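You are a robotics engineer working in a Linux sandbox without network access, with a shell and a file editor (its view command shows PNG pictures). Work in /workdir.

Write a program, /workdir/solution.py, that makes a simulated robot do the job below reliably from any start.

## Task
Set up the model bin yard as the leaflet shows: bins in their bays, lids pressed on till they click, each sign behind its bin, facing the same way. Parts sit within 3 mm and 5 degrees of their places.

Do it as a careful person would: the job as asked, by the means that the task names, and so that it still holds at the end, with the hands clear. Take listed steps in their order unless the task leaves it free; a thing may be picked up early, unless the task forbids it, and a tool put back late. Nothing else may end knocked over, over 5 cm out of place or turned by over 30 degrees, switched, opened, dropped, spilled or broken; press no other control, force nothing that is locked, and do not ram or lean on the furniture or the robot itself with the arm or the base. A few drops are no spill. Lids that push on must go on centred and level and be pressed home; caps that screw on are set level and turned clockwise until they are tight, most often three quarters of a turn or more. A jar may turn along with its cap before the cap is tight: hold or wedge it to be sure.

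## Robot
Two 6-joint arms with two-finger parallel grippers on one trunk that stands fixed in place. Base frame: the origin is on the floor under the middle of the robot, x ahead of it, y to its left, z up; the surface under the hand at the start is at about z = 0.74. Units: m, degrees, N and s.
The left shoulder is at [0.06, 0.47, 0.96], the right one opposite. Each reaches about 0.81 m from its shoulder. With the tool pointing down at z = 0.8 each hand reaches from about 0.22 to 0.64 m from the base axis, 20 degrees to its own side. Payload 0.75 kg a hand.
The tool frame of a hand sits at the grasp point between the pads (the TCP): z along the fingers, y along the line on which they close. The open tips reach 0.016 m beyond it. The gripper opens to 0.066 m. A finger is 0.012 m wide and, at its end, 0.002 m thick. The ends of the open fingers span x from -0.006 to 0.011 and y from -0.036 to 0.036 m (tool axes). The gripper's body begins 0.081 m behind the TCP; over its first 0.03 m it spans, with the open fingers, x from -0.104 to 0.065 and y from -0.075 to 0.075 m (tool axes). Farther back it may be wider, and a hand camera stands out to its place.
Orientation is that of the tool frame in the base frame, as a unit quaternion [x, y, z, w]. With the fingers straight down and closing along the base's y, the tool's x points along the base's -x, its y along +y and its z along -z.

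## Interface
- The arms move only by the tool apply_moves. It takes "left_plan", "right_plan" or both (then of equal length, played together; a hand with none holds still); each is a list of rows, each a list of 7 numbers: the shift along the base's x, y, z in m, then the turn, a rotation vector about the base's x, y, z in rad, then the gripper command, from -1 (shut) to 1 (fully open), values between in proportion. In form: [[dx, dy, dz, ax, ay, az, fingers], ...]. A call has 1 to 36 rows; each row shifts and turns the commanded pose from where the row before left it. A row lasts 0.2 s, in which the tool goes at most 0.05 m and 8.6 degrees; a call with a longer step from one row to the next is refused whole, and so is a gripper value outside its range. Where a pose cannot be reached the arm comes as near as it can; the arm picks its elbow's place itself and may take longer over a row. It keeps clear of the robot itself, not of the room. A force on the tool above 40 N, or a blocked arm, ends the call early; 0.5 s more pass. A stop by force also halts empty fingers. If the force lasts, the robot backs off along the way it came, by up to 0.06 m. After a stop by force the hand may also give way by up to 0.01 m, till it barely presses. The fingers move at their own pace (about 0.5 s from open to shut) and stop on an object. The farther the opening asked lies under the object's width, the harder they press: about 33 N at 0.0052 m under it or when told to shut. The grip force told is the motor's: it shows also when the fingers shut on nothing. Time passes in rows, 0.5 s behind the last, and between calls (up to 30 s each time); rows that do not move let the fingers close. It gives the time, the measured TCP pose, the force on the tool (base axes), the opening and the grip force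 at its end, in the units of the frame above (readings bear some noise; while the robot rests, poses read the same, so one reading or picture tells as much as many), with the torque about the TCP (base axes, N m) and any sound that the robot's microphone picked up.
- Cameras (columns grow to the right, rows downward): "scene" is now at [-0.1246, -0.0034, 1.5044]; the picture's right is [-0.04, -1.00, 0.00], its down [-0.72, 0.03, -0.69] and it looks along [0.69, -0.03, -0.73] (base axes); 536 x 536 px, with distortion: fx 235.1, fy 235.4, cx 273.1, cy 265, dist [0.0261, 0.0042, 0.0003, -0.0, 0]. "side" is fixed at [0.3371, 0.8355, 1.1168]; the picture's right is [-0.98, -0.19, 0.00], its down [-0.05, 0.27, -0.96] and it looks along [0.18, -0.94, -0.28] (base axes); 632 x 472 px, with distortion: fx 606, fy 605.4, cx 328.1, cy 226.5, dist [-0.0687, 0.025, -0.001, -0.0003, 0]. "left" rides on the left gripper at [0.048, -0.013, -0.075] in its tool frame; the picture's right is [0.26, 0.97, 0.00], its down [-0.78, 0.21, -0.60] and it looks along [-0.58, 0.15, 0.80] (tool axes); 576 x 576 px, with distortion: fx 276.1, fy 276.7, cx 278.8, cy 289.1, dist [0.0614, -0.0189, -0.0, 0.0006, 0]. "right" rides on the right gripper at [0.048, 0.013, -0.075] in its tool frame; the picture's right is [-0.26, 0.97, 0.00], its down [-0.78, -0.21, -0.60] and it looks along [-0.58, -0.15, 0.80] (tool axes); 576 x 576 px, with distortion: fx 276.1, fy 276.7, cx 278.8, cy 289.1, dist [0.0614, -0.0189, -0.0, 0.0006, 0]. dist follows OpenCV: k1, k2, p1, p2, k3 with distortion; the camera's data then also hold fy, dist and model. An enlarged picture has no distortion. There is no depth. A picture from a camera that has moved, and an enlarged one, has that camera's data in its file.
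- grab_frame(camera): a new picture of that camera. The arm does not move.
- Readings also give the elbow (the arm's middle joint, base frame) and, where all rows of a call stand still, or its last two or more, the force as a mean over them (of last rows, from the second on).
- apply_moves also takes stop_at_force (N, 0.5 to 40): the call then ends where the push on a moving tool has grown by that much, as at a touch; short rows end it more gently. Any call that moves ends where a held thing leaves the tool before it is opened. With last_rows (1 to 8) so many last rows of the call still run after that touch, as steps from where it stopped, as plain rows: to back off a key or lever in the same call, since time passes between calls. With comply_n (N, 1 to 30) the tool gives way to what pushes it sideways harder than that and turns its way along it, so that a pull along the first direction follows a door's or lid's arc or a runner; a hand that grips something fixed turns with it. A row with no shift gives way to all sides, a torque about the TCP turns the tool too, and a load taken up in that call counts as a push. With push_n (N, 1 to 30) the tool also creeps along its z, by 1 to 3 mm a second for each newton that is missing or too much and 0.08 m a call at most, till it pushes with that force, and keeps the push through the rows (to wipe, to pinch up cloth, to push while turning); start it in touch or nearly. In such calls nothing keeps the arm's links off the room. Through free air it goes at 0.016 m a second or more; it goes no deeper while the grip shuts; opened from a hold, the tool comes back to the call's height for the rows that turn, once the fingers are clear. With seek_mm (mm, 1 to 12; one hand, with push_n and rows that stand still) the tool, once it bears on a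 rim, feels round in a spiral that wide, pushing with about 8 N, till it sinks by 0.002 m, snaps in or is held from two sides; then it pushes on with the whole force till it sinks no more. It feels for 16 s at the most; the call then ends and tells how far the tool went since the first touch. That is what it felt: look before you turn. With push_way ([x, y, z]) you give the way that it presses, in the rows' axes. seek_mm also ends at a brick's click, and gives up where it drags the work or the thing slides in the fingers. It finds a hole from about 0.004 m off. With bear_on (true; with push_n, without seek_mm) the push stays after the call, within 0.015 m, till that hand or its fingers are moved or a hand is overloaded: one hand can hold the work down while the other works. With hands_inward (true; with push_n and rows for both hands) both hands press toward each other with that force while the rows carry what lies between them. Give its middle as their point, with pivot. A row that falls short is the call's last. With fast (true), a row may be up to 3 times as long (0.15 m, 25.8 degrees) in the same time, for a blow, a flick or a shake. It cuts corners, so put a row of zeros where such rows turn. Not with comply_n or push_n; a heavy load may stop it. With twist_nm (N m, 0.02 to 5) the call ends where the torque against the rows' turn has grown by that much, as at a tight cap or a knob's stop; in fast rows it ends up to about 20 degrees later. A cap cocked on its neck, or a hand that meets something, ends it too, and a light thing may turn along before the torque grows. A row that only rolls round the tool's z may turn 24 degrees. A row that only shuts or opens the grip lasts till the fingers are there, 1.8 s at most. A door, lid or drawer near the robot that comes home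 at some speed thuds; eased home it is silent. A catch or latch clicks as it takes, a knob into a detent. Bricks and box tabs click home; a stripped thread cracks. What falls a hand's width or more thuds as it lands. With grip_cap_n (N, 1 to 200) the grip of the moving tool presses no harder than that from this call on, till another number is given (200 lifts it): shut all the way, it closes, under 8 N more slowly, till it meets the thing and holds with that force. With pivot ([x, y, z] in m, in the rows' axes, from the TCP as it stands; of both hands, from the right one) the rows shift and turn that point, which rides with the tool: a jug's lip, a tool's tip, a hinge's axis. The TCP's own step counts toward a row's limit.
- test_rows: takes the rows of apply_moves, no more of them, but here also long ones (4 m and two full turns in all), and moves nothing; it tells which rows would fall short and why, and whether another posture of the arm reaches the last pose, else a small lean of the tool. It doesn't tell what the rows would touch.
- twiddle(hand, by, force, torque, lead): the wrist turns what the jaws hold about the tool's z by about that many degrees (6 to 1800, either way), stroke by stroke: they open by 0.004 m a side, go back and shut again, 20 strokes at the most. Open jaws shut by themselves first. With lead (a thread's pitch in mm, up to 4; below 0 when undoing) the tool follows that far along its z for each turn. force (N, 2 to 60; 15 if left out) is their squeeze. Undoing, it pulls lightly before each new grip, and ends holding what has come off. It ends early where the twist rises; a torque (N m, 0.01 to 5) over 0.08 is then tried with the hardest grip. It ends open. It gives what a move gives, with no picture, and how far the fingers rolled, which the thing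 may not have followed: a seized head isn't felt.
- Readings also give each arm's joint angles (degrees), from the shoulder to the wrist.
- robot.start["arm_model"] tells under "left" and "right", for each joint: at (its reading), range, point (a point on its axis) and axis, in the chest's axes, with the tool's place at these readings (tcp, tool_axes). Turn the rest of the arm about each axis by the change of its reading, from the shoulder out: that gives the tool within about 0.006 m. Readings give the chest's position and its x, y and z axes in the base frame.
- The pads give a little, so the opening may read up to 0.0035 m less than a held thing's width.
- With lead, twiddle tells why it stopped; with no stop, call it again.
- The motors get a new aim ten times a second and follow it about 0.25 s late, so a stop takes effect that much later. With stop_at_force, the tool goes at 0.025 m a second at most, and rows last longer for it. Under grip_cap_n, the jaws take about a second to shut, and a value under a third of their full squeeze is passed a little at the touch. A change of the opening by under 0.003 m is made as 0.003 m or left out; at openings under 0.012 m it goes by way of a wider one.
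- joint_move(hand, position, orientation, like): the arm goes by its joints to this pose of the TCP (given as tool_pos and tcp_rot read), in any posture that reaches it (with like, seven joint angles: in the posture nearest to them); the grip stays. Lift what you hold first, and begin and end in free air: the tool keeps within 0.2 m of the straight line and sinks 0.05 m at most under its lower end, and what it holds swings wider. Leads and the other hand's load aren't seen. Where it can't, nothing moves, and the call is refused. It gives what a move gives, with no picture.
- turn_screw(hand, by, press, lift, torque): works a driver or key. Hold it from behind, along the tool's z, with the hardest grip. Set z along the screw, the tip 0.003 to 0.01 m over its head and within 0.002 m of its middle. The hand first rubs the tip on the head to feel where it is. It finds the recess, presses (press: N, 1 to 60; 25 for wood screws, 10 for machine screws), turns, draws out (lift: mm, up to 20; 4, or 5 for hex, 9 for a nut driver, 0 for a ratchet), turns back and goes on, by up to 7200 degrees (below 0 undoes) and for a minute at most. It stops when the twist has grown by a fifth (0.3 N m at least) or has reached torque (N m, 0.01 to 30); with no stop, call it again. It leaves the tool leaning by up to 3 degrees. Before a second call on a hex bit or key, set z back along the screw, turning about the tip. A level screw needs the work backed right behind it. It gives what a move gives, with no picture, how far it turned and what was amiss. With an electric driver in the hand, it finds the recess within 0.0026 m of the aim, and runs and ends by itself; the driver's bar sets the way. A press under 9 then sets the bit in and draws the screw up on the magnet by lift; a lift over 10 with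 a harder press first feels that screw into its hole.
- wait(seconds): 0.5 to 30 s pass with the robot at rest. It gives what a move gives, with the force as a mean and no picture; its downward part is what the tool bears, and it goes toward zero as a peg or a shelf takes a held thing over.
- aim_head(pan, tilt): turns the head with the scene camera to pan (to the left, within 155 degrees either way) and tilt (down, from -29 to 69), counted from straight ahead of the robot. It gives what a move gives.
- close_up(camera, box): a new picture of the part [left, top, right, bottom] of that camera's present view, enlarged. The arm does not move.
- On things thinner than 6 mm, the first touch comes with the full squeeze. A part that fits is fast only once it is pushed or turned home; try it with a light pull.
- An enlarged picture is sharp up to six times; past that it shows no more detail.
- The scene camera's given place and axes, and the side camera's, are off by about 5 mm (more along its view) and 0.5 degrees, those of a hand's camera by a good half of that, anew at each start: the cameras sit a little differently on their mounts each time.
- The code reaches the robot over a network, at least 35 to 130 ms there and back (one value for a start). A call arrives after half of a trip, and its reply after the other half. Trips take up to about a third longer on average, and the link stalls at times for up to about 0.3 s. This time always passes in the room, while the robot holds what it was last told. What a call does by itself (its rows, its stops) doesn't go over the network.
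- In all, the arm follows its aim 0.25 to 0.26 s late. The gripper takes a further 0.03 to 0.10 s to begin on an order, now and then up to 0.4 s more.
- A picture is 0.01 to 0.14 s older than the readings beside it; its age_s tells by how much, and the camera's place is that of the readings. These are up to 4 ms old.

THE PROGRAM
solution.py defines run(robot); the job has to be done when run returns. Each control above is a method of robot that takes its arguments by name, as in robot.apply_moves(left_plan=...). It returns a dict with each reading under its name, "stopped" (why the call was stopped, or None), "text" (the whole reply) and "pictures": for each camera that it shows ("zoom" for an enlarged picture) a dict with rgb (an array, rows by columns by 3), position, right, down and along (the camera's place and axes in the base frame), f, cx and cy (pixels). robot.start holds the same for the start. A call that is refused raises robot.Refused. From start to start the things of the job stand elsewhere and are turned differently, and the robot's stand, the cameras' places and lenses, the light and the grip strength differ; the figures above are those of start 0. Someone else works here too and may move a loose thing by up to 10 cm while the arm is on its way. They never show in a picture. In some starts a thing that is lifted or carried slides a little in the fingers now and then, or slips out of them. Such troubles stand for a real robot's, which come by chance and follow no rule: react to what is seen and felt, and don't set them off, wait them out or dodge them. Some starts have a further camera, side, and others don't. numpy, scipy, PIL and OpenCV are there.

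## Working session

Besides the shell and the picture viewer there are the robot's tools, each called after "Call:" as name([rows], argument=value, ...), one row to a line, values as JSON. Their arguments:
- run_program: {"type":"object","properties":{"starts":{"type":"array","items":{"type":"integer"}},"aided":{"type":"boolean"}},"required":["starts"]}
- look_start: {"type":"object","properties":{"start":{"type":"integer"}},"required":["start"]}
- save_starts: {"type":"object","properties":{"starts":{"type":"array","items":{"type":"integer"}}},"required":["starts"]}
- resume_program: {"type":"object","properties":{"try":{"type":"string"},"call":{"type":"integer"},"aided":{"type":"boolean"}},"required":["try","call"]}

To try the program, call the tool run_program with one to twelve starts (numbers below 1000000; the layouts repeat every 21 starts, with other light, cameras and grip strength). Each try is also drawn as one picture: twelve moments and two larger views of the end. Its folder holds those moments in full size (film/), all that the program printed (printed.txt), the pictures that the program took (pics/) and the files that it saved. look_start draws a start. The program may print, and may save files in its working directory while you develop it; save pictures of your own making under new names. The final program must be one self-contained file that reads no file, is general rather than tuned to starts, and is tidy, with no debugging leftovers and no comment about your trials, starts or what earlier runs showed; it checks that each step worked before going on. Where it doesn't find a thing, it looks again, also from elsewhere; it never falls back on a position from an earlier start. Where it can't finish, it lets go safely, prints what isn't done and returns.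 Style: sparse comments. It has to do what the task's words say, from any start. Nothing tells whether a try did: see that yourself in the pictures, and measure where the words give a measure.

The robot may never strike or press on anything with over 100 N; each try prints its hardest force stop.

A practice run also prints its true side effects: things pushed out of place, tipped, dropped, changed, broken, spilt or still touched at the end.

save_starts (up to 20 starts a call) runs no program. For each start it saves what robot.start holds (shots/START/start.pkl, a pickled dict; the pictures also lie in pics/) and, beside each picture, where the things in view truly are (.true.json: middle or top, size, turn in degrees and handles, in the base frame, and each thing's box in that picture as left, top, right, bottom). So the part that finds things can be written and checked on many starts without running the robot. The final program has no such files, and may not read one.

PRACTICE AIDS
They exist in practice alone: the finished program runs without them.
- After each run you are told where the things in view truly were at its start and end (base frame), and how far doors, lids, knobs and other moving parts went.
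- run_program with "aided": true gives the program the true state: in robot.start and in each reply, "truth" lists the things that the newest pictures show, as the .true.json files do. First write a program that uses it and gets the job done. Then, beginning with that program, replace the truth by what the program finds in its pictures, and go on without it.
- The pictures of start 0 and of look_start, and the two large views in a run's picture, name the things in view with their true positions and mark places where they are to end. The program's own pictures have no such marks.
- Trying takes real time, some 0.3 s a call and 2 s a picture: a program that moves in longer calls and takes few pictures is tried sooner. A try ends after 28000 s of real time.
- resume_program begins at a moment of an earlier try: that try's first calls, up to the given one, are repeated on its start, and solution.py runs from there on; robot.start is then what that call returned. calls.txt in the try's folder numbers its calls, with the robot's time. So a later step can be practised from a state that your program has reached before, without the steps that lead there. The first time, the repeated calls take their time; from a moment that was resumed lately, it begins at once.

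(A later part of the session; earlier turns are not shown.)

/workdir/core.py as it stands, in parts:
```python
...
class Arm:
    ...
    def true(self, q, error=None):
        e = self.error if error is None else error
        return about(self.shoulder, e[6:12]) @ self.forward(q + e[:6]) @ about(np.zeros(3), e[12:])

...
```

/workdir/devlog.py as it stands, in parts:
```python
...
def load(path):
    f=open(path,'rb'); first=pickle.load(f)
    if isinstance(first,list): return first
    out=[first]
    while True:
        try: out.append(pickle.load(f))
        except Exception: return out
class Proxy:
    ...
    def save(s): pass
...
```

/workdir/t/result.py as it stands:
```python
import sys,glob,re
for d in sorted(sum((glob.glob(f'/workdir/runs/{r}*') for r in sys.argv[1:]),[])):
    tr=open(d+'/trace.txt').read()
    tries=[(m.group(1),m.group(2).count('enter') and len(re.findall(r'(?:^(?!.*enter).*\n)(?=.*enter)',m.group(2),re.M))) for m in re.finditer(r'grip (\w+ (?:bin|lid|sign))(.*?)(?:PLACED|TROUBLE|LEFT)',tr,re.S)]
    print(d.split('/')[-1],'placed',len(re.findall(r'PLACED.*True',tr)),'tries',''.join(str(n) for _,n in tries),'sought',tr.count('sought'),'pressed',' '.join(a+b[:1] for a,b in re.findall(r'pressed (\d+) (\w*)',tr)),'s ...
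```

View /tmp/m.png

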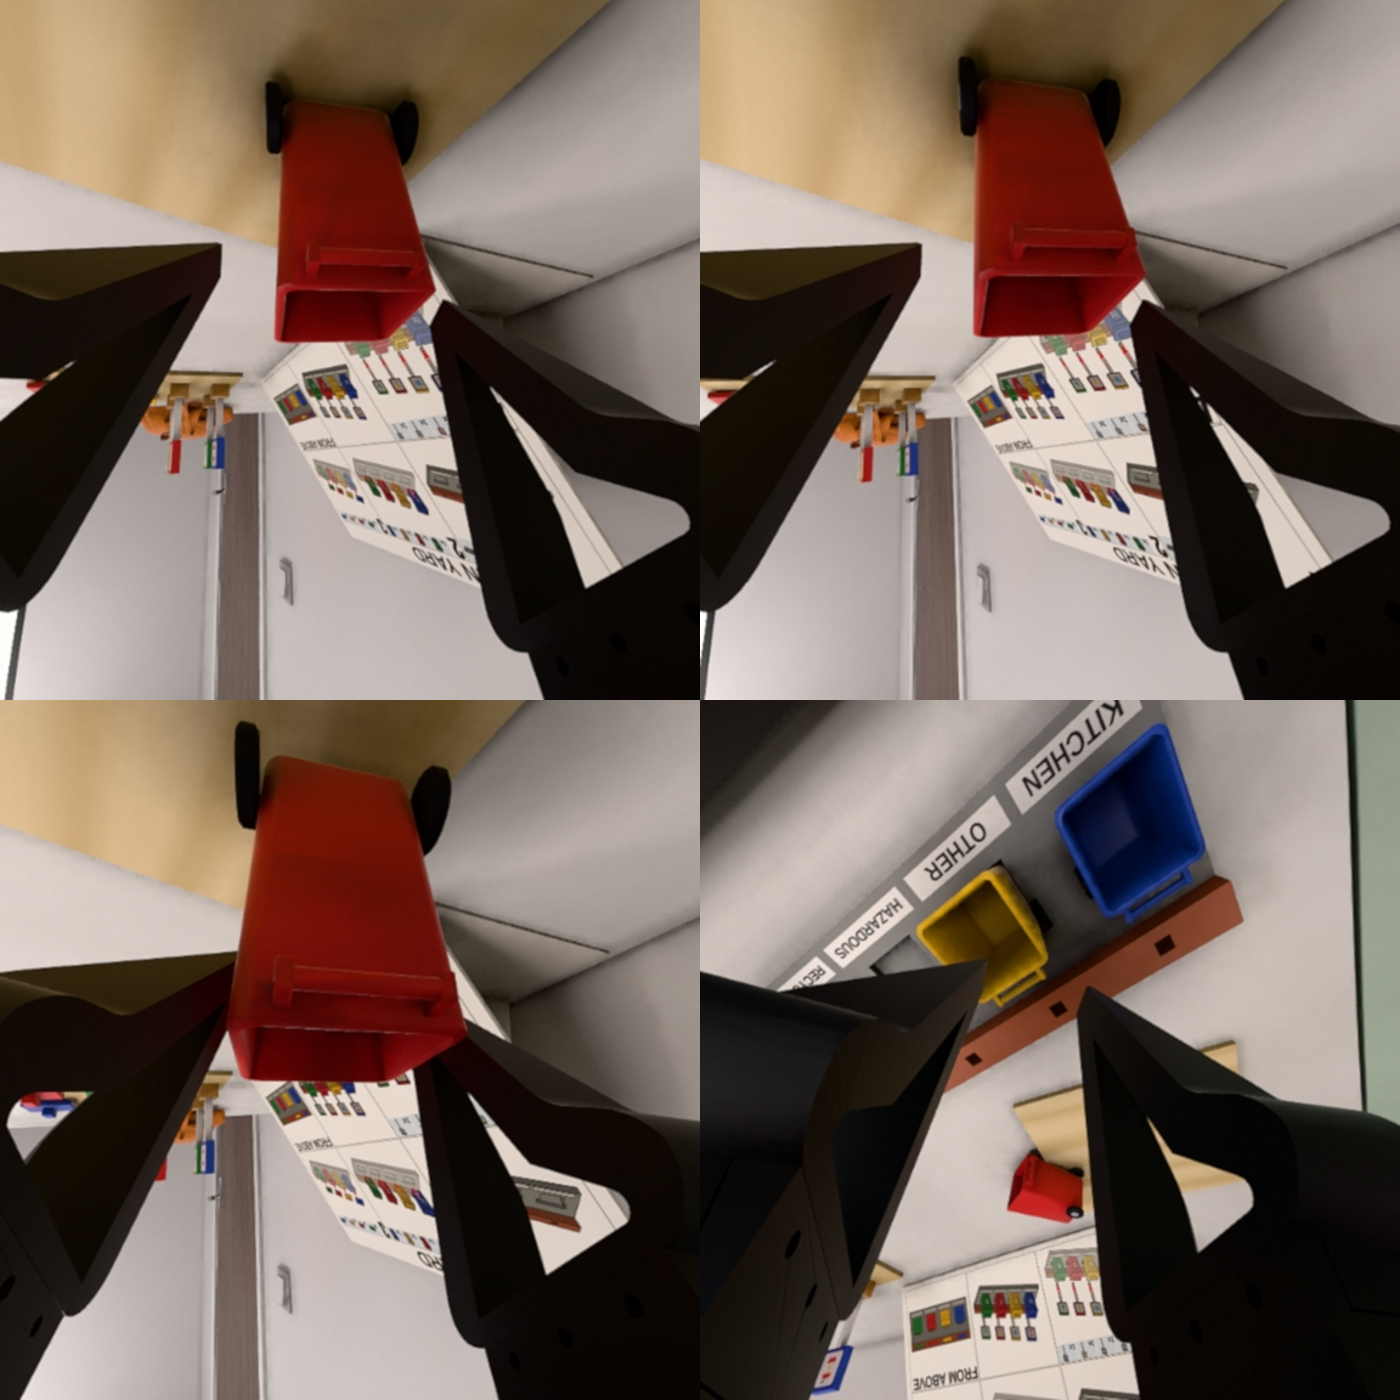

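```bash
cd /workdir && for d in runs/*; do s=${d##*start}; if [[ $s =~ ^[0-9]+$ ]] && (( s % 21 == 8 )) && [ -f $d/trace.txt ]; then echo "== $d"; grep -n "TAKE red bin\|grip red bin\|red bin slipped\|PLACED red bin\|LEFT red bin" $d/trace.txt | cut -c1-150; fi; done; echo; grep -h "grip .* bin" runs/02[3-9]*/trace.txt runs/03*/trace.txt | awk '{printf "%.3f\n",$6}' | sort | uniq -c
```

```text
== runs/023_start113
225:[175 259s] TAKE red bin True 1.5896863769194116 [ 0.226 -0.574 -0.787] 0.047
236:[184 276s] grip red bin 0.0524 [-3.7  2.5 -6.1  0.3  0.7  0.2]
268:[195 288s] TAKE red bin True 0.21680817423733867 [ 0.226 -0.574 -0.787] 0.047
276:[201 305s] grip red bin 0.0508 [-0.7  1.5 -1.   0.  -0.3 -0.1]
324:[231 343s] PLACED red bin True [0. 0. 0. 0. 0. 0.]
== runs/028_start134
356:[225 356s] TAKE red bin True 2.2182434560341227 [ 0.226 -0.574 -0.787] 0.049666666666666665
367:[234 371s] grip red bin 0.0522 [-2.   1.1 -2.8  0.2  0.2 -0.3]
417:[264 410s] PLACED red bin True [0. 0. 0. 0. 0. 0.]
708:[471 745s] TAKE red bin True 22.45952436005293 [ 0.     0.174 -0.985] 0.047
749:[485 784s] TAKE red bin True 9.222469310555688 [-0.     0.574 -0.819] 0.047
791:[498 810s] TAKE red bin True 7.971312198235752 [ 0.     0.788 -0.616] 0.047
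== runs/028_start155
252:[193 301s] TAKE red bin True 1.6095242263108256 [ 0.226 -0.574 -0.787] 0.049666666666666665
263:[201 315s] grip red bin 0.0521 [-0.9  0.4  0.1 -0.1  0.3 -0.1]
291:[216 334s] PLACED red bin True [0. 0. 0. 0. 0. 0.]
== runs/028_start176
222:[171 257s] TAKE red bin True 1.5566386631296139 [ 0.226 -0.574 -0.787] 0.049666666666666665
233:[180 272s] grip red bin 0.0525 [-0.6 -1.2 -0.3 -0.1  0.1 -0.2]
265:[198 294s] PLACED red bin True [0. 0. 0. 0. 0. 0.]
== runs/028_start197
255:[189 313s] TAKE red bin True 1.6909298727112025 [ 0.226 -0.574 -0.787] 0.049666666666666665
261:[192 320s] TAKE red bin True 3.072579549480998 [-0.156  0.624 -0.766] 0.04933333333333334
272:[194 324s] TAKE red bin True 1.6718960780009633 [ 0.226 -0.574 -0.787] 0.049666666666666665
293:[201 339s] grip red bin 0.0512 [-1.4  2.5 -1.1 -0.   0.1 -0.1]
322:[217 360s] PLACED red bin True [0. 0. 0. 0. 0. 0.]
== runs/028_start218
324:[228 340s] TAKE red bin True 2.0730469907521742 [ 0.226 -0.574 -0.787] 0.049666666666666665
335:[237 355s] grip red bin 0.0505 [ 1.6  1.6  1.  -0.4 -0.2  0.1]
366:[255 379s] PLACED red bin True [0. 0. 0. 0. 0. 0.]
== runs/029_start134
429:[282 433s] TAKE red bin True 2.292603173688546 [ 0.226 -0.574 -0.787] 0.049666666666666665
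440:[291 449s] grip red bin 0.0467 [-0.2  1.  -1.6  0.3  0.6  0.1]
469:[307 470s] PLACED red bin True [0. 0. 0. 0. 0. 0.]
== runs/029_start239
317:[213 360s] TAKE red bin True 2.6629830547572766 [ 0.226 -0.574 -0.787] 0.049666666666666665
328:[222 376s] grip red bin 0.0528 [-2.7  1.  -2.2  0.5  0.5 -0.1]
357:[239 398s] PLACED red bin True [0. 0. 0. 0. 0. 0.]
== runs/030_start260
221:[174 273s] TAKE red bin True 4.953682497614496 [ 0.156  0.624 -0.766] 0.04933333333333334
227:[177 278s] TAKE red bin True 1.6243751145798973 [ 0.226 -0.574 -0.787] 0.049666666666666665
238:[184 292s] grip red bin 0.0528 [-1.6  1.6  0.3 -0.2  0.  -0.2]
266:[200 314s] PLACED red bin True [0. 0. 0. 0. 0. 0.]
== runs/030_start281
234:[182 290s] TAKE red bin True 0.5877059337541404 [ 0.226 -0.574 -0.787] 0.049666666666666665
245:[190 304s] grip red bin 0.0512 [-0.   1.1 -0.3  0.2 -0.2  0.1]
249:[193 308s] TROUBLE the red bin slipped out 

      1 0.045
    112 0.046
     33 0.047
      3 0.048
      1 0.049
      4 0.050
      5 0.051
      5 0.052
      3 0.053
```

```bash
cd /workdir && grep -h "slipped out" runs/02[0-9]*/trace.txt runs/03*/trace.txt | grep -v base | awk '{$1="";$2="";print}' | sort | uniq -c; grep -l "bin slipped out\|lid slipped out\|sign slipped out" runs/02[0-9]*/trace.txt runs/03*/trace.txt; ls runs | grep -c "^02[0-9]\|^03"
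```

```text
      2   TROUBLE the green bin slipped out
      1   TROUBLE the red bin slipped out
      1   TROUBLE the yellow bin slipped out
runs/023_start112/trace.txt
runs/028_start134/trace.txt
runs/029_start239/trace.txt
runs/030_start281/trace.txt
86
```

```bash
cd /workdir && for d in 023_start112 028_start134 029_start239; do echo == $d; grep -n -B12 -A1 "bin slipped out" runs/$d/trace.txt | grep "TAKE\|grip\|slipped\|!" | cut -c1-200; done; cat runs/030_start281/*.txt | head -0; ls runs/030_start281; ./py t/result.py 030_start281 | cut -c1-250
```

```text
== 023_start112
114-[107 168s] grip green bin 0.0462 [-0.1 -0.   1.1 -0.  -0.  -0.2]
117-[111 181s]    ! ['stopped in row 9 (left hand): the held thing left the tool; the commanded pose is now the measured one']
118:[111 181s] TROUBLE the green bin slipped out
== 028_start134
842-[525 887s] grip green bin 0.0525 [ 2.   0.7  1.1 -0.1 -0.9  0.2]
845-[528 891s]    ! ['stopped in row 6 (right hand): the held thing left the tool; the commanded pose is now the measured one']
846:[528 891s] TROUBLE the green bin slipped out 
== 029_start239
186-[153 251s] grip yellow bin 0.0467 [ 0.2 -0.6  0.6  0.2 -0.4  0. ]
189-[156 260s]    ! ['stopped in row 31 (left hand): the held thing left the tool; the commanded pose is now the measured one']
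190:[156 260s] TROUBLE the yellow bin slipped out 
calls.pkl
calls.txt
core_used.py
film
film.png
pics
printed.txt
solution.py
trace.txt
030_start281 placed 3 tries 1110 sought 0 pressed  slides 4 ['[193 308s] TROUBLE the red bin slipped out ', '[202 319s] TROUBLE the red bin cannot be taken ', '[211 358s] TROUBLE the red bin cannot be taken ', '[220 395s] TROUBLE the red bin cannot b
```

```bash
cd /workdir && ls shots | head -30 | tr '\n' ' '; ./py - <<'EOF'
import json,glob
for f in glob.glob('shots/8/pics/*scene*.true.json'):
    d=json.load(open(f))
    for t in (d if isinstance(d,list) else d.get('things',d)):
        print(t)
EOF
```

```text
0 1 10 11 12 13 14 15 16 17 18 19 2 20 21 22 23 24 25 26 27 28 29 3 30 31 32 33 34 35 {'name': 'bin yard base', 'centre': [0.529, -0.143, 0.76], 'size': [0.336, 0.144, 0.04], 'yaw': 20.0, 'tilt': 0, 'foot_top_z': [0.74, 0.78], 'box': [266, 282, 329, 348]}
{'name': 'blue model bin', 'centre': [0.648, 0.252, 0.786], 'size': [0.052, 0.06, 0.076], 'yaw': 118.0, 'tilt': 0, 'foot_top_z': [0.748, 0.824], 'box': [202, 279, 218, 298]}
{'name': 'apple core sign', 'centre': [0.69, -0.352, 0.815], 'size': [0.046, 0.012, 0.13], 'yaw': -90.0, 'tilt': 0, 'foot_top_z': [0.75, 0.88], 'box': [327, 263, 339, 282]}
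{'name': 'yellow model bin', 'centre': [0.562, 0.257, 0.786], 'size': [0.052, 0.06, 0.076], 'yaw': 156.0, 'tilt': 0, 'foot_top_z': [0.748, 0.824], 'box': [194, 292, 214, 314]}
{'name': 'cracked cup sign', 'centre': [0.63, -0.452, 0.815], 'size': [0.046, 0.012, 0.13], 'yaw': -90.0, 'tilt': 0, 'foot_top_z': [0.75, 0.88], 'box': [352, 270, 358, 289]}
{'name': 'red model bin', 'centre': [0.656, 0.135, 0.786], 'size': [0.052, 0.06, 0.076], 'yaw': 16.0, 'tilt': 0, 'foot_top_z': [0.748, 0.824], 'box': [226, 277, 241, 296]}
{'name': 'light bulb sign', 'centre': [0.63, -0.352, 0.815], 'size': [0.046, 0.012, 0.13], 'yaw': -90.0, 'tilt': 0, 'foot_top_z': [0.75, 0.88], 'box': [331, 271, 343, 290]}
{'name': 'green model bin', 'centre': [0.538, 0.128, 0.786], 'size': [0.052, 0.06, 0.076], 'yaw': -108.0, 'tilt': 0, 'foot_top_z': [0.748, 0.824], 'box': [225, 295, 242, 316]}
{'name': 'bottle sign', 'centre': [0.69, -0.452, 0.815], 'size': [0.046, 0.012, 0.13], 'yaw': -90.0, 'tilt': 0, 'foot_top_z': [0.75, 0.88], 'box': [348, 263, 357, 281]}
{'name': 'blue bin lid', 'centre': [0.486, -0.452, 0.76], 'size': [0.053, 0.055, 0.024], 'yaw': -90.0, 'tilt': 0, 'foot_top_z': [0.748, 0.772], 'box': [356, 308, 373, 319]}
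{'name': 'yellow bin lid', 'centre': [0.573, -0.452, 0.76], 'size': [0.053, 0.055, 0.024], 'yaw': -90.0, 'tilt': 0, 'foot_top_z': [0.748, 0.772], 'box': [350, 294, 365, 304]}
{'name': 'red bin lid', 'centre': [0.486, -0.352, 0.76], 'size': [0.053, 0.055, 0.024], 'yaw': -90.0, 'tilt': 0, 'foot_top_z': [0.748, 0.772], 'box': [335, 309, 350, 320]}
{'name': 'green bin lid', 'centre': [0.565, -0.361, 0.76], 'size': [0.053, 0.055, 0.024], 'yaw': -2.0, 'tilt': 0, 'foot_top_z': [0.748, 0.772], 'box': [332, 296, 346, 306]}
{'name': 'green two-by-four brick', 'centre': [0.451, 0.65, 0.752], 'size': [0.064, 0.032, 0.023], 'yaw': 91.0, 'tilt': 0, 'foot_top_z': [0.74, 0.763], 'box': [90, 331, 114, 341]}
{'name': 'blue two-by-two brick', 'centre': [0.511, 0.633, 0.752], 'size': [0.032, 0.032, 0.023], 'yaw': -92.0, 'tilt': 0, 'foot_top_z': [0.74, 0.763], 'box': [107, 319, 121, 328]}
{'name': 'black two-by-four building plate', 'centre': [0.583, 0.619, 0.745], 'size': [0.064, 0.032, 0.011], 'yaw': -89.0, 'tilt': 0, 'foot_top_z': [0.74, 0.751], 'box': [117, 307, 136, 315]}
```

```bash
cd /workdir && ls runs/030_start281/film; cat wrapper.py; cat hook_drop.py; sed -n 1,80p devlog.py
```

```text
00_0s.png
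01_41s.png
02_76s.png
03_115s.png
04_165s.png
05_235s.png
06_388s.png
07_498s.png
08_574s.png
09_642s.png
10_681s.png
11_791s.png
import sys,os; sys.path.insert(0,'/workdir')
import devlog
def run(robot):
    devlog.launch(robot,extra=open('/workdir/hook.py').read() if os.path.exists('/workdir/hook.py') else '')

import random as _random
_fly = Job.fly
def _dropping_fly(self, arm, goal):
    import sys
    if not hasattr(self, 'rng'):
        self.rng = _random.Random(str(self.robot.start['left_tool_pos']))
        self.doomed = {(k, self.rng.choice(list(COLUMNS))) for k in DROP_KINDS for _ in range(DROPS)}
    part = arm.held
    if part and (part.kind, part.colour) in self.doomed and sys._getframe(1).f_code.co_name == 'put':
        self.doomed.remove((part.kind, part.colour))
        P = pick_flight(arm, goal, self.sight.points(part))
        k = max(1, int(len(P) * self.rng.uniform(0, 1.05)))
        arm.follow(P[:k])
        trace('DROP', part.name, k, len(P), at(arm.tool @ arm.in_hand, [0, 0, 0]))
        w = arm.width
        arm.held = None
        arm.grip(min(OPEN, w + 0.012))
        part.T = arm.tool @ arm.in_hand
        raise Trouble(f'the {part.name} was dropped on purpose')
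    return _fly(self, arm, goal)
Job.fly = _dropping_fly
DROP_KINDS, DROPS = ('bin', 'lid', 'sign'), 1
import pickle, glob, sys, cv2, numpy as np, time
def pack(r):
    r=dict(r)
    if r.get('pictures'):
        r['pictures']={k:{**p,'rgb':cv2.imencode('.png',np.asarray(p['rgb']))[1]} for k,p in r['pictures'].items()}
    return r
def unpack(r):
    r=dict(r)
    if r.get('pictures'):
        r['pictures']={k:{**p,'rgb':cv2.imdecode(p['rgb'],-1)} for k,p in r['pictures'].items()}
    return r
class Log:
    def __init__(s): s.f=open('calls.pkl','wb'); s.n=0
    def append(s,x): pickle.dump(x,s.f); s.f.flush(); s.n+=1
    def __len__(s): return s.n
def load(path):
    f=open(path,'rb'); first=pickle.load(f)
    if isinstance(first,list): return first
    out=[first]
    while True:
        try: out.append(pickle.load(f))
        except Exception: return out
class Proxy:
    def __init__(s,robot):
        s.r=robot; s.start=robot.start; s.Refused=robot.Refused; s.calls=Log(); s.calls.append(('start',{},pack(robot.start)))
        s.truth={}; s.keep(robot.start); s.t=0
    def keep(s,r):
        t=r.get('truth')
        if t:
            for x in (t['things'] if isinstance(t,dict) else t): s.truth[x['name']]=dict(x,call=len(s.calls)-1)
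        s.t=r.get('t',getattr(s,'t',0))
    def __getattr__(s,name):
        def call(**k):
            try: r=getattr(s.r,name)(**k)
            except s.Refused as e:
                s.calls.append((name,k,{'refused':str(e)})); raise
            p=pack(r)
            if name not in('grab_frame','close_up'): p.pop('pictures',None)
            s.calls.append((name,k,p)); s.keep(r); return r
        return call
    def save(s): pass
class End(BaseException): pass
class Replay:
    class Refused(Exception): pass
    def __init__(s,run):
        s.dir=glob.glob(f'/workdir/runs/{run}*')[0]
        s.calls=load(s.dir+'/calls.pkl'); s.start=unpack(s.calls[0][2]); s.i=0
    def __getattr__(s,name):
        def call(**k):
            s.i+=1
            if s.i>=len(s.calls): raise End('log ends')
            n,kk,r=s.calls[s.i]
            if n!=name: raise End(f'call {s.i}: {name} but log has {n}')
            if 'refused' in r: raise s.Refused(r['refused'])
            return unpack(r)
        return call
def launch(robot,entry='run',extra=''):
    src=''.join(open(f).read() for f in sorted(glob.glob('/workdir/src/*.py')))+extra
    open('core_used.py','w').write(src)
    p=Proxy(robot); f=open('trace.txt','w')
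    def trace(*a): print(f'[{len(p.calls)-1} {p.t:.0f}s]',*a,file=f,flush=True)
    ns={'__name__':'core','trace':trace}
    exec(compile(src,'core_used.py','exec'),ns)
    ns['trace']=trace; ns['miss']=lambda th: miss(p,th,ns); ns['PROXY']=p
    np.set_printoptions(precision=3,suppress=True,linewidth=200)
    try: ns[entry](p)
    except Exception:
        import traceback; trace('CRASH',traceback.format_exc()[-900:]); print('CRASH, see trace')
    finally: p.save(); trace('cpu',round(time.process_time()),'MB',__import__('resource').getrusage(0).ru_maxrss//1024)

COL=('blue','yellow','red','green')
NAMES={'base':'bin yard base',**{f'{c} bin':f'{c} model bin' for c in COL},**{f'{c} lid':f'{c} bin lid' for c in COL},
 'blue sign':'apple core sign','yellow sign':'cracked cup sign','red sign':'light bulb sign','green sign':'bottle sign'}
def miss(p,th,ns):
    tr=p.truth.get(NAMES[th.name])
    if tr is None or th.T is None: return ''
    c=ns['at'](th.T,(th.shape.V.min(0)+th.shape.V.max(0))/2); y=(np.degrees(ns['yaw_of'](th.T))-tr['yaw']+180)%360-180
    if th.kind=='lid': y=(y+90)%180-90
    return f"err{((c-tr['centre'])*1e3).round(1)} yaw {y:.1f} tilt {np.degrees(ns['lean_of'](th.T)):.1f}/{tr['tilt']}"+('' if tr['call']>=len(p.calls)-3 else ' (old)')
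```

```bash
cd /workdir && cat src/a_geom.py | sed -n 1,100p; sed -n 1,75p src/b_vision.py
```

```text
"""Sets up the model bin yard: bins into their bays, lids pressed on, signs behind them."""
import itertools

import cv2
import numpy as np
from scipy.sparse import csr_matrix
from scipy.sparse.csgraph import dijkstra
from scipy.spatial import ConvexHull
from scipy.spatial.transform import Rotation

MM = 0.001
DEG = np.pi / 180
UP = np.array([0.0, 0.0, 1.0])
UNITS = np.array([MM] * 3 + [DEG] * 3)


# ---------------------------------------------------------------- poses

def turn(vector):
    return cv2.Rodrigues(np.asarray(vector, float))[0]


def turn_of(R):
    return cv2.Rodrigues(np.ascontiguousarray(R))[0].ravel()


def rx(a):
    return turn([a, 0, 0])


def ry(a):
    return turn([0, a, 0])


def rz(a):
    return turn([0, 0, a])


def pose(p=(0, 0, 0), R=None):
    T = np.eye(4)
    T[:3, 3] = p
    if R is not None:
        T[:3, :3] = R
    return T


def flat(x, y, z, yaw):
    return pose((x, y, z), rz(yaw))


def inv(T):
    return np.linalg.inv(T)


def at(T, P):
    return np.asarray(P, float) @ T[:3, :3].T + T[:3, 3]


def shifted(T, d):
    return pose(T[:3, 3] + d, T[:3, :3])


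def moved(T, step):
    return pose(T[:3, 3] + step[:3], turn(step[3:]) @ T[:3, :3])


def gap(A, B):
    """Shift and turn that take pose A to pose B."""
    return np.r_[B[:3, 3] - A[:3, 3], turn_of(B[:3, :3] @ A[:3, :3].T)]


def yaw_of(T):
    return np.arctan2(T[1, 0] - T[0, 1], T[0, 0] + T[1, 1])


def lean_of(T):
    return np.arccos(np.clip(T[2, 2], -1, 1))


def wrap(a):
    return (a + np.pi) % (2 * np.pi) - np.pi


def norm(v):
    return float(np.linalg.norm(v))


def top(options):
    """The option with the highest first entry."""
    return max(options, key=lambda option: option[0])


def trace(*words):
    print(*words)


def miss(thing):
    return ''


# ---------------------------------------------------------------- pictures

TABLE, BOARD = 0.74, 0.748
# corners of the stretch of table that is searched, and of its white middle
FIELD = np.array([[0.15, -0.68], [0.95, 0.68]])
WHITE_TOP = np.array([[0.25, -0.55], [0.7, 0.33]])
# hue range in degrees and least saturation
TINTS = {'red': (-14, 11, 0.55), 'yellow': (39, 60, 0.64), 'green': (80, 155, 0.45),
         'blue': (212, 245, 0.45), 'brown': (11, 27, 0.42)}
# least brightness, as a share of the table's
GREYS = {'light': 0.5, 'pale': 0.2}


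def ramp(x, middle, width):
    return np.clip((x - middle) / width + 0.5, 0, 1)


def within(P, corners):
    return ((P[..., :2] > corners[0]) & (P[..., :2] < corners[1])).all(-1)


class View:
    """A white-balanced, undistorted picture with its camera."""

    def __init__(self, picture, cast=None):
        self.f = np.array([picture['f'], picture.get('fy', picture['f'])], float)
        self.c = np.array([picture['cx'], picture['cy']], float) - 0.5
        axes = np.array([picture['right'], picture['down'], picture['along']], float).T
        self.T = pose(picture['position'], Rotation.from_matrix(axes).as_matrix())
        rgb = np.asarray(picture['rgb'], np.float32)[..., :3]
        self.size = np.array(rgb.shape[1::-1])
        if np.any(picture.get('dist', 0)):
            K = np.array([[self.f[0], 0, self.c[0]], [0, self.f[1], self.c[1]], [0, 0, 1]])
            maps = cv2.initUndistortRectifyMap(K, np.array(picture['dist'], float), None, K,
                                               tuple(map(int, self.size)), cv2.CV_32FC1)
            rgb = cv2.remap(rgb, *maps, cv2.INTER_LINEAR, borderMode=cv2.BORDER_REPLICATE)
        self.raw = rgb
        smooth = cv2.GaussianBlur(rgb, (0, 0), 1.0)
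        self.cast = self.colour_cast(smooth, cast)
        self.rgb = cv2.GaussianBlur(rgb, (0, 0), 0.6) / self.cast
        self.hsv = cv2.cvtColor(smooth / self.cast, cv2.COLOR_RGB2HSV)
        self.white = max(60.0, float(np.percentile(self.hsv[::4, ::4, 2], 90)))
        self.maps = {}

    def colour_cast(self, rgb, before):
        """The colour of the white table top, or the cast known before if little of it shows."""
        uv = np.stack(np.meshgrid(*(np.arange(0, n, 3) for n in self.size)), -1)
        px = rgb[::3, ::3][within(self.on_level(uv, TABLE), WHITE_TOP)]
        cast = np.ones(3, np.float32) if before is None else before
        for leeway in (0.27, 0.1):
            high, low = (px / cast).max(1), (px / cast).min(1)
            grey = px[(high > 60) & (px.max(1) < 248) & (high - low < leeway * high)]
            if len(grey) < (300 if before is None else 3000):
                return cast if before is None else before
            cast = np.median(grey / grey.mean(1, keepdims=True), 0)
        return cast

    def tint(self, kind):
        """How much each pixel looks like that kind of surface, from 0 to 1."""
        if kind not in self.maps:
            h, s, v = cv2.split(self.hsv)
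            if kind in TINTS:
                low, high, least = TINTS[kind]
                off = np.abs((h - (low + high) / 2 + 180) % 360 - 180)
                m = ramp(-off, (low - high) / 2, 4) * ramp(s, least, 0.16) * ramp(s * v, 0.13 * self.white, 10)
            elif kind in GREYS:
                m = ramp(-s, -0.25, 0.15) * ramp(v, GREYS[kind] * self.white, GREYS[kind] / 2 * self.white)
            else:
                m = ramp(-v, -0.25 * self.white, 0.12 * self.white)
            self.maps[kind] = m.astype(np.float32)
        return self.maps[kind]

    def project(self, P):
```

```bash
cd /workdir && ./py - <<'EOF'
from PIL import Image
ims=[Image.open(f).convert('RGB') for f in ('runs/030_start281/pics/231_zoom.png','runs/030_start281/pics/233_zoom.png')]
print([i.size for i in ims])
W=Image.new('RGB',(1400,700))
for i,im in enumerate(ims): W.paste(im.resize((700,700)),(i*700,0))
W.save('/tmp/m.png')
EOF
cat src/f_find.py | sed -n 1,140p
```

```text
[(536, 536), (536, 536)]


# ---------------------------------------------------------------- finding things on the table

def plan_view(wide, tiles):
    """The scene camera's pictures joined into one that looks straight down, a pixel to a millimetre."""
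    eye = wide.T[:3, 3]
    rows, columns = np.round((FIELD[1] - FIELD[0]) / MM).astype(int)
    corners = np.float32([[0, 0], [columns, 0], [columns, rows], [0, rows]])
    ground = np.c_[FIELD[1] - MM * corners[:, ::-1], np.full(4, TABLE)]

    def laid(view, image):
        H = cv2.getPerspectiveTransform(view.project(ground)[0].astype(np.float32), corners)
        return cv2.warpPerspective(image, H, (int(columns), int(rows)))

    rgb = laid(wide, wide.raw)
    brightness = rgb.mean(2)
    for tile in tiles:
        covered = laid(tile, np.ones(tile.size[::-1], np.float32)) > 0.999
        if covered.any():
            sharp = laid(tile, tile.raw)[covered]
            rgb[covered] = sharp * (brightness[covered].mean() / sharp.mean())
    cy, cx = (FIELD[1] - eye[:2]) / MM + 0.5
    return View({'rgb': rgb, 'position': eye, 'right': [0, -1, 0], 'down': [-1, 0, 0], 'along': -UP,
                 'f': (eye[2] - TABLE) / MM, 'cx': cx, 'cy': cy}, wide.cast)


def painted(view, bodies, corner, size, colour):
    """A window in which 1 marks the colour, 2 what is black, 3 the first body's rest and 4 the other bodies."""
    canvas = np.zeros(size[::-1], np.uint8)
    layers = []
    for number, (shape, T) in enumerate(bodies):
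        uv, depth = view.project(at(T, shape.V))
        for ids, _, kind in shape.solids:
            if depth[ids].min() > 0.005:
                mark = 4 if number else 1 if kind == colour else 2 if kind == 'black' else 3
                layers.append((norm(at(T, shape.V[ids].mean(0)) - view.T[:3, 3]) + 0.2 * (kind == 'dark'), uv[ids], mark))
    for _, points, mark in sorted(layers, key=lambda layer: -layer[0]):
        cv2.fillConvexPoly(canvas, cv2.convexHull(np.round((points - corner) * 16).astype(np.int32)), mark, shift=4)
    shape, T = bodies[0]
    sight = at(inv(T), view.T[:3, 3])
    panel = [a for a, _, kind, normal in shape.lines if kind == 'pale' and normal @ (sight - shape.V[a]) > 0]
    if panel:
        points = view.project(at(T, shape.V[panel]))[0]
        cv2.fillConvexPoly(canvas, cv2.convexHull(np.round((points - corner) * 16).astype(np.int32)), 3, shift=4)
    return canvas


def claimed(view, bodies, corner, size, colour):
    """Where in a window the bodies account for the colour."""
    mask = np.zeros(size[::-1], bool)
    for shape, T in bodies:
        if any(kind == colour for _, _, kind in shape.solids):
            mask |= painted(view, [(shape, T)], corner, size, colour) == 1
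    return mask


def window(image, corner, size):
    return cv2.warpAffine(image, np.array([[1, 0, -corner[0]], [0, 1, -corner[1]]], float), tuple(map(int, size)))


def frame_of(view, thing, T, border):
    uv = np.clip(view.project(at(T, thing.shape.V))[0], -200, view.size + 200)
    corner = np.floor(uv.min(0)).astype(int) - border
    return corner, np.ceil(uv.max(0)).astype(int) + border - corner


def likeness(view, thing, T, others=(), alone=False):
    """How well the thing's colours agree with the picture there, from 0 to 1; alone: where no other body has them."""
    corner, size = frame_of(view, thing, T, 12)
    marks = painted(view, [thing.body(T), *others], corner, size, thing.colour)
    seen = window(np.ones(view.size[::-1], np.float32), corner, size) > 0
    tint, black = window(view.tint(thing.colour), corner, size), window(view.tint('black'), corner, size)
    own, wheels = (marks == 1) & seen, (marks == 2) & seen
    near = cv2.dilate(own.astype(np.uint8), np.ones((17, 17))).astype(bool) & ~own & (marks != 4)
    if alone:
        own &= ~claimed(view, others, corner, size, thing.colour)
    # deep shade tells little about the colour
    lit = 1 - 0.75 * black * (1 - tint)
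    return (tint[own].sum() + 2 * black[wheels].sum()) / (lit[own].sum() + 2 * wheels.sum() + tint[near].sum() + 30)


def wheel_odds(view, thing, T, others):
    """Above 1 if the wheels that would show are seen, below 1 if not: this tells a bin's back from its front."""
    corner, size = frame_of(view, thing, T, 1)
    marks = painted(view, [thing.body(T), *others], corner, size, thing.colour)
    evidence = window(2 * view.tint('black') - 1, corner, size)[marks == 2].sum() / ((marks == 1).sum() + 30)
    return np.exp(np.clip(6 * evidence, -0.45, 0.45))


def patches(tint, colour, least):
    mask = cv2.morphologyEx((tint > 0.5).astype(np.uint8), cv2.MORPH_CLOSE, np.ones((5, 5)))
    _, _, stats, middles = cv2.connectedComponentsWithStats(mask)
    found = []
    for (x, y, w, h, area), middle in zip(stats[1:], middles[1:]):
        if area >= least:
            found.append(middle)
            if min(w, h) > 20 and 90 < max(w, h) < 260 and colour != 'brown':
                found += [np.array([x + w * a, y + h * b]) for a in (0.25, 0.75) for b in (0.25, 0.75)]
    return found


def guesses(view, thing, rests, others, count, reach=24):
    """The likeliest places where a patch of the thing's colour has the thing's outline."""
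    taken = claimed(view, others, np.zeros(2), view.size, thing.colour).astype(np.uint8)
    tint, black = view.tint(thing.colour) * (1 - cv2.dilate(taken, np.ones((5, 5)))), view.tint('black')
    found = []
    for middle, rest in itertools.product(patches(tint, thing.colour, 1500 if thing.kind == 'base' else 250), rests):
        ground = view.on_level(middle, thing.centre(rest)[2])
        if not within(ground, FIELD):
            continue
        for yaw in np.arange(0, 360, 6 if thing.kind == 'base' else 15) * DEG:
            T = flat(0, 0, 0, yaw) @ rest
            T = shifted(T, ground - thing.centre(T))
            corner, size = frame_of(view, thing, T, 8)
            marks = painted(view, [thing.body(T)], corner, size, thing.colour)
            own, wheels = (marks == 1).astype(np.float32), (marks == 2).astype(np.float32)
            weights = own - (cv2.dilate(own, np.ones((15, 15))) - own)
            score = cv2.matchTemplate(window(tint, corner - reach, size + 2 * reach), weights, cv2.TM_CCORR)
            if wheels.any():
                score += cv2.matchTemplate(window(black, corner - reach, size + 2 * reach), 2 * wheels, cv2.TM_CCORR)
            _, best, _, place = cv2.minMaxLoc(score / (own.sum() + 2 * wheels.sum() + 30))
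            found.append((best, shifted(T, view.on_level(middle + np.array(place) - reach, ground[2]) - ground)))
    kept = []
    for best, T in sorted(found, key=lambda item: -item[0]):
        if best < 0.25 or len(kept) == count:
            break
        if all(norm(off[:3]) > 0.02 or norm(off[3:]) > 25 * DEG for off in (gap(T, other) for other in kept)):
            kept.append(T)
    return kept


def find(view, thing, starts, others):
    """How well the thing fits the picture near the best of these poses, and its pose there."""
    def tried(T):
        fit = refine(view, [thing.body(T)], thing.centre(T), spread(10, 1, 0.3, 10), others)
        return np.sqrt(fit.share * likeness(view, thing, fit.D @ T, others, True)) * min(1, fit.count / 15), fit.D @ T

    found = [(score, T) for score, T in map(tried, starts) if not thing.refuted(T)]
    return top(map(tried, thing.twins(top(found)[1]))) if found else (0, None)
```

View /tmp/m.png

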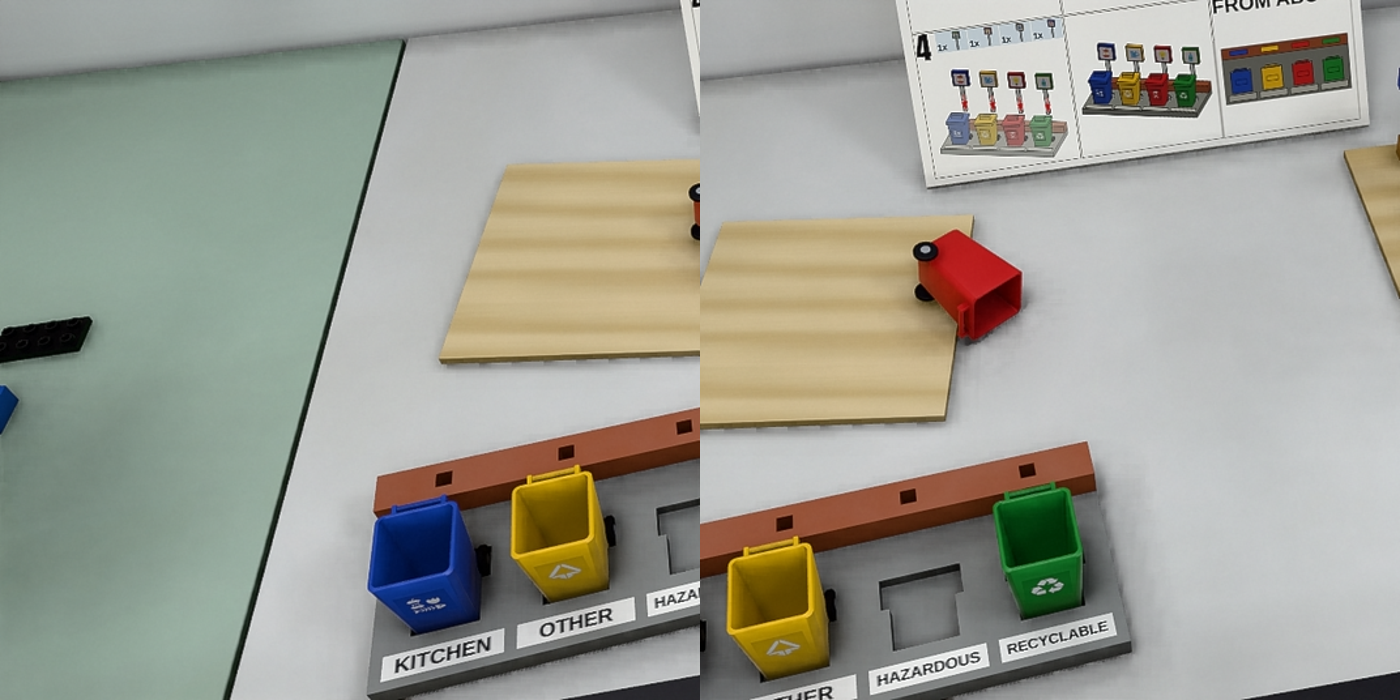

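```bash
cd /workdir && ls t; cat src/c_fit.py | sed -n 1,20p; sed -n 100,200p src/b_vision.py; cat ed.py
```

```text
__init__.py
calbase.py
calbin.py
calfinger.py
callid.py
calsign.py
dumpheld.py
dumploose.py
err.py
err2.py
forces.py
heldlib.py
heldstat.py
heldtest.py
heldview.py
hit.py
inserts.py
joints.py
lint.py
looseeval.py
loosetest.py
loosetest2.py
nudges.py
pics.py
plan.py
rep.py
result.py
resurvey.py
survey.py
twinstat.py
twist.py


# ---------------------------------------------------------------- fitting shapes to pictures

class Fit:
    """The rigid move D that lays some bodies on a picture, and how well they then lie on it."""

    def __init__(self, D, centre, share=0.0, count=0, information=None):
        self.D, self.share, self.count, self.information = D, share, count, information
        self.step = np.r_[at(D, centre) - centre, turn_of(D[:3, :3])]

    def good(self, share=0.55, count=25):
        return self.share >= share and self.count >= count


def about(centre, step):
    R = turn(step[3:])
    return pose(centre + step[:3] - R @ centre, R)


    points = []
    for k, (sx, sy) in enumerate(((1, 1), (-1, 1), (-1, -1), (1, -1))):
        for a in (k + np.linspace(0, 1, 4 if r else 1)) * np.pi / 2:
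            points.append((x + sx * (w / 2 - r) + r * np.cos(a), y + sy * (d / 2 - r) + r * np.sin(a), z))
    return np.array(points)


def block(w, d, z0, z1, r=0.0, x=0.0, y=0.0):
    """A box whose edges are all rounded by r."""
    if not r:
        return np.vstack([ring(w, d, z, 0, x, y) for z in (z0, z1)])
    rings = []
    for a in (0, 0.7, np.pi / 2):
        cut, rise = r * (1 - np.cos(a)), r * (1 - np.sin(a))
        rings += [ring(w - 2 * cut, d - 2 * cut, z, r - cut + 1e-6, x, y) for z in (z0 + rise, z1 - rise)]
    return np.vstack(rings)


class Shape:
    """Convex solids and the outlines drawn on them, given in mm."""

    def __init__(self):
        self.V = np.zeros((0, 3))
        self.solids = []
        self.lines = []

    def _add(self, points):
        first = len(self.V)
        self.V = np.vstack([self.V, np.asarray(points, float) * MM])
        return np.arange(first, len(self.V))

    def solid(self, points, kind=None):
        ids = self._add(points)
        planes = ConvexHull(self.V[ids]).equations
        planes = planes[np.unique(planes.round(5), axis=0, return_index=True)[1]]
        self.solids.append((ids, planes, kind))

    def outline(self, points, kind, sides=None):
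        """Counter-clockwise as seen from outside; kind tells what lies within."""
        ids = self._add(points)
        P = self.V[ids]
        normal = np.cross(P, np.roll(P, -1, 0)).sum(0)
        for k in range(len(ids)) if sides is None else sides:
            self.lines.append((ids[k], ids[(k + 1) % len(ids)], kind, normal / norm(normal)))

    def skin(self, spacing=7 * MM):
        """Points all over the solids' surfaces."""
        points = []
        for ids, _, _ in self.solids:
            for a, b, c in self.V[ids][ConvexHull(self.V[ids]).simplices]:
                n = int(max(norm(b - a), norm(c - a), norm(c - b)) / spacing) + 1
                i, j = np.triu_indices(n + 1)
                points.append(a + np.outer(i, b - a) / n + np.outer(j - i, c - a) / n)
        points = np.vstack(points)
        return points[np.unique(np.round(points / (0.6 * spacing)), axis=0, return_index=True)[1]]

    def distance(self, P):
        """About how far the nearest of the points is."""
        low, high = self.V.min(0) - 0.04, self.V.max(0) + 0.04
        P = P[((P > low) & (P < high)).all(1)]
        if not len(P):
            return 0.04
        return min((P @ planes[:, :3].T + planes[:, 3]).max(1).min() for _, planes, _ in self.solids)


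def hidden(eye, P, bodies, behind=None):
    """Which points are covered, seen from the eye; or lie before a solid of the kind 'behind'."""
    covered = np.zeros(len(P), bool)
    for shape, T in bodies:
        origin = at(inv(T), eye)
        rays = (P - eye) @ T[:3, :3]
        length = np.linalg.norm(rays, axis=1)
        for ids, planes, kind in shape.solids:
            middle = shape.V[ids].mean(0)
            radius = np.linalg.norm(shape.V[ids] - middle, axis=1).max()
            near = np.flatnonzero(np.linalg.norm(np.cross(rays, middle - origin), axis=1) < radius * length)
            if not len(near):
                continue
            slope = rays[near] @ planes[:, :3].T
            t = -(planes[:, :3] @ origin + planes[:, 3]) / np.where(np.abs(slope) < 1e-12, 1e-12, slope)
            enter = np.where(slope < 0, t, 0).max(1)
            leave = np.where(slope >= 0, t, 9).min(1)
            limit = 1 - 1.2 * MM / length[near]
            if behind is not None and kind in TINTS:
                limit = np.where(behind[near] == kind, 9, limit)
            covered[near] |= (enter < leave) & (enter < limit)
    return covered


class Edges:
    """Visible points on the edges of some bodies, with their outward normals in the picture."""

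    def __init__(self, view, bodies, others=(), spacing=5.0):
        eye = view.T[:3, 3]
        rows = []
        for number, (shape, T) in enumerate(bodies):
            W = at(T, shape.V)
            uv, depth = view.project(W)
            sight = at(inv(T), eye)
            lines = [(a, b, kind, 0) for a, b, kind, normal in shape.lines
                     if normal @ (sight - shape.V[a]) > 0.12 * norm(sight - shape.V[a])]
def sub(f,a,b):
    f='/workdir/src/'+f; s=open(f).read(); assert s.count(a)==1,(f,a,s.count(a)); open(f,'w').write(s.replace(a,b))
```

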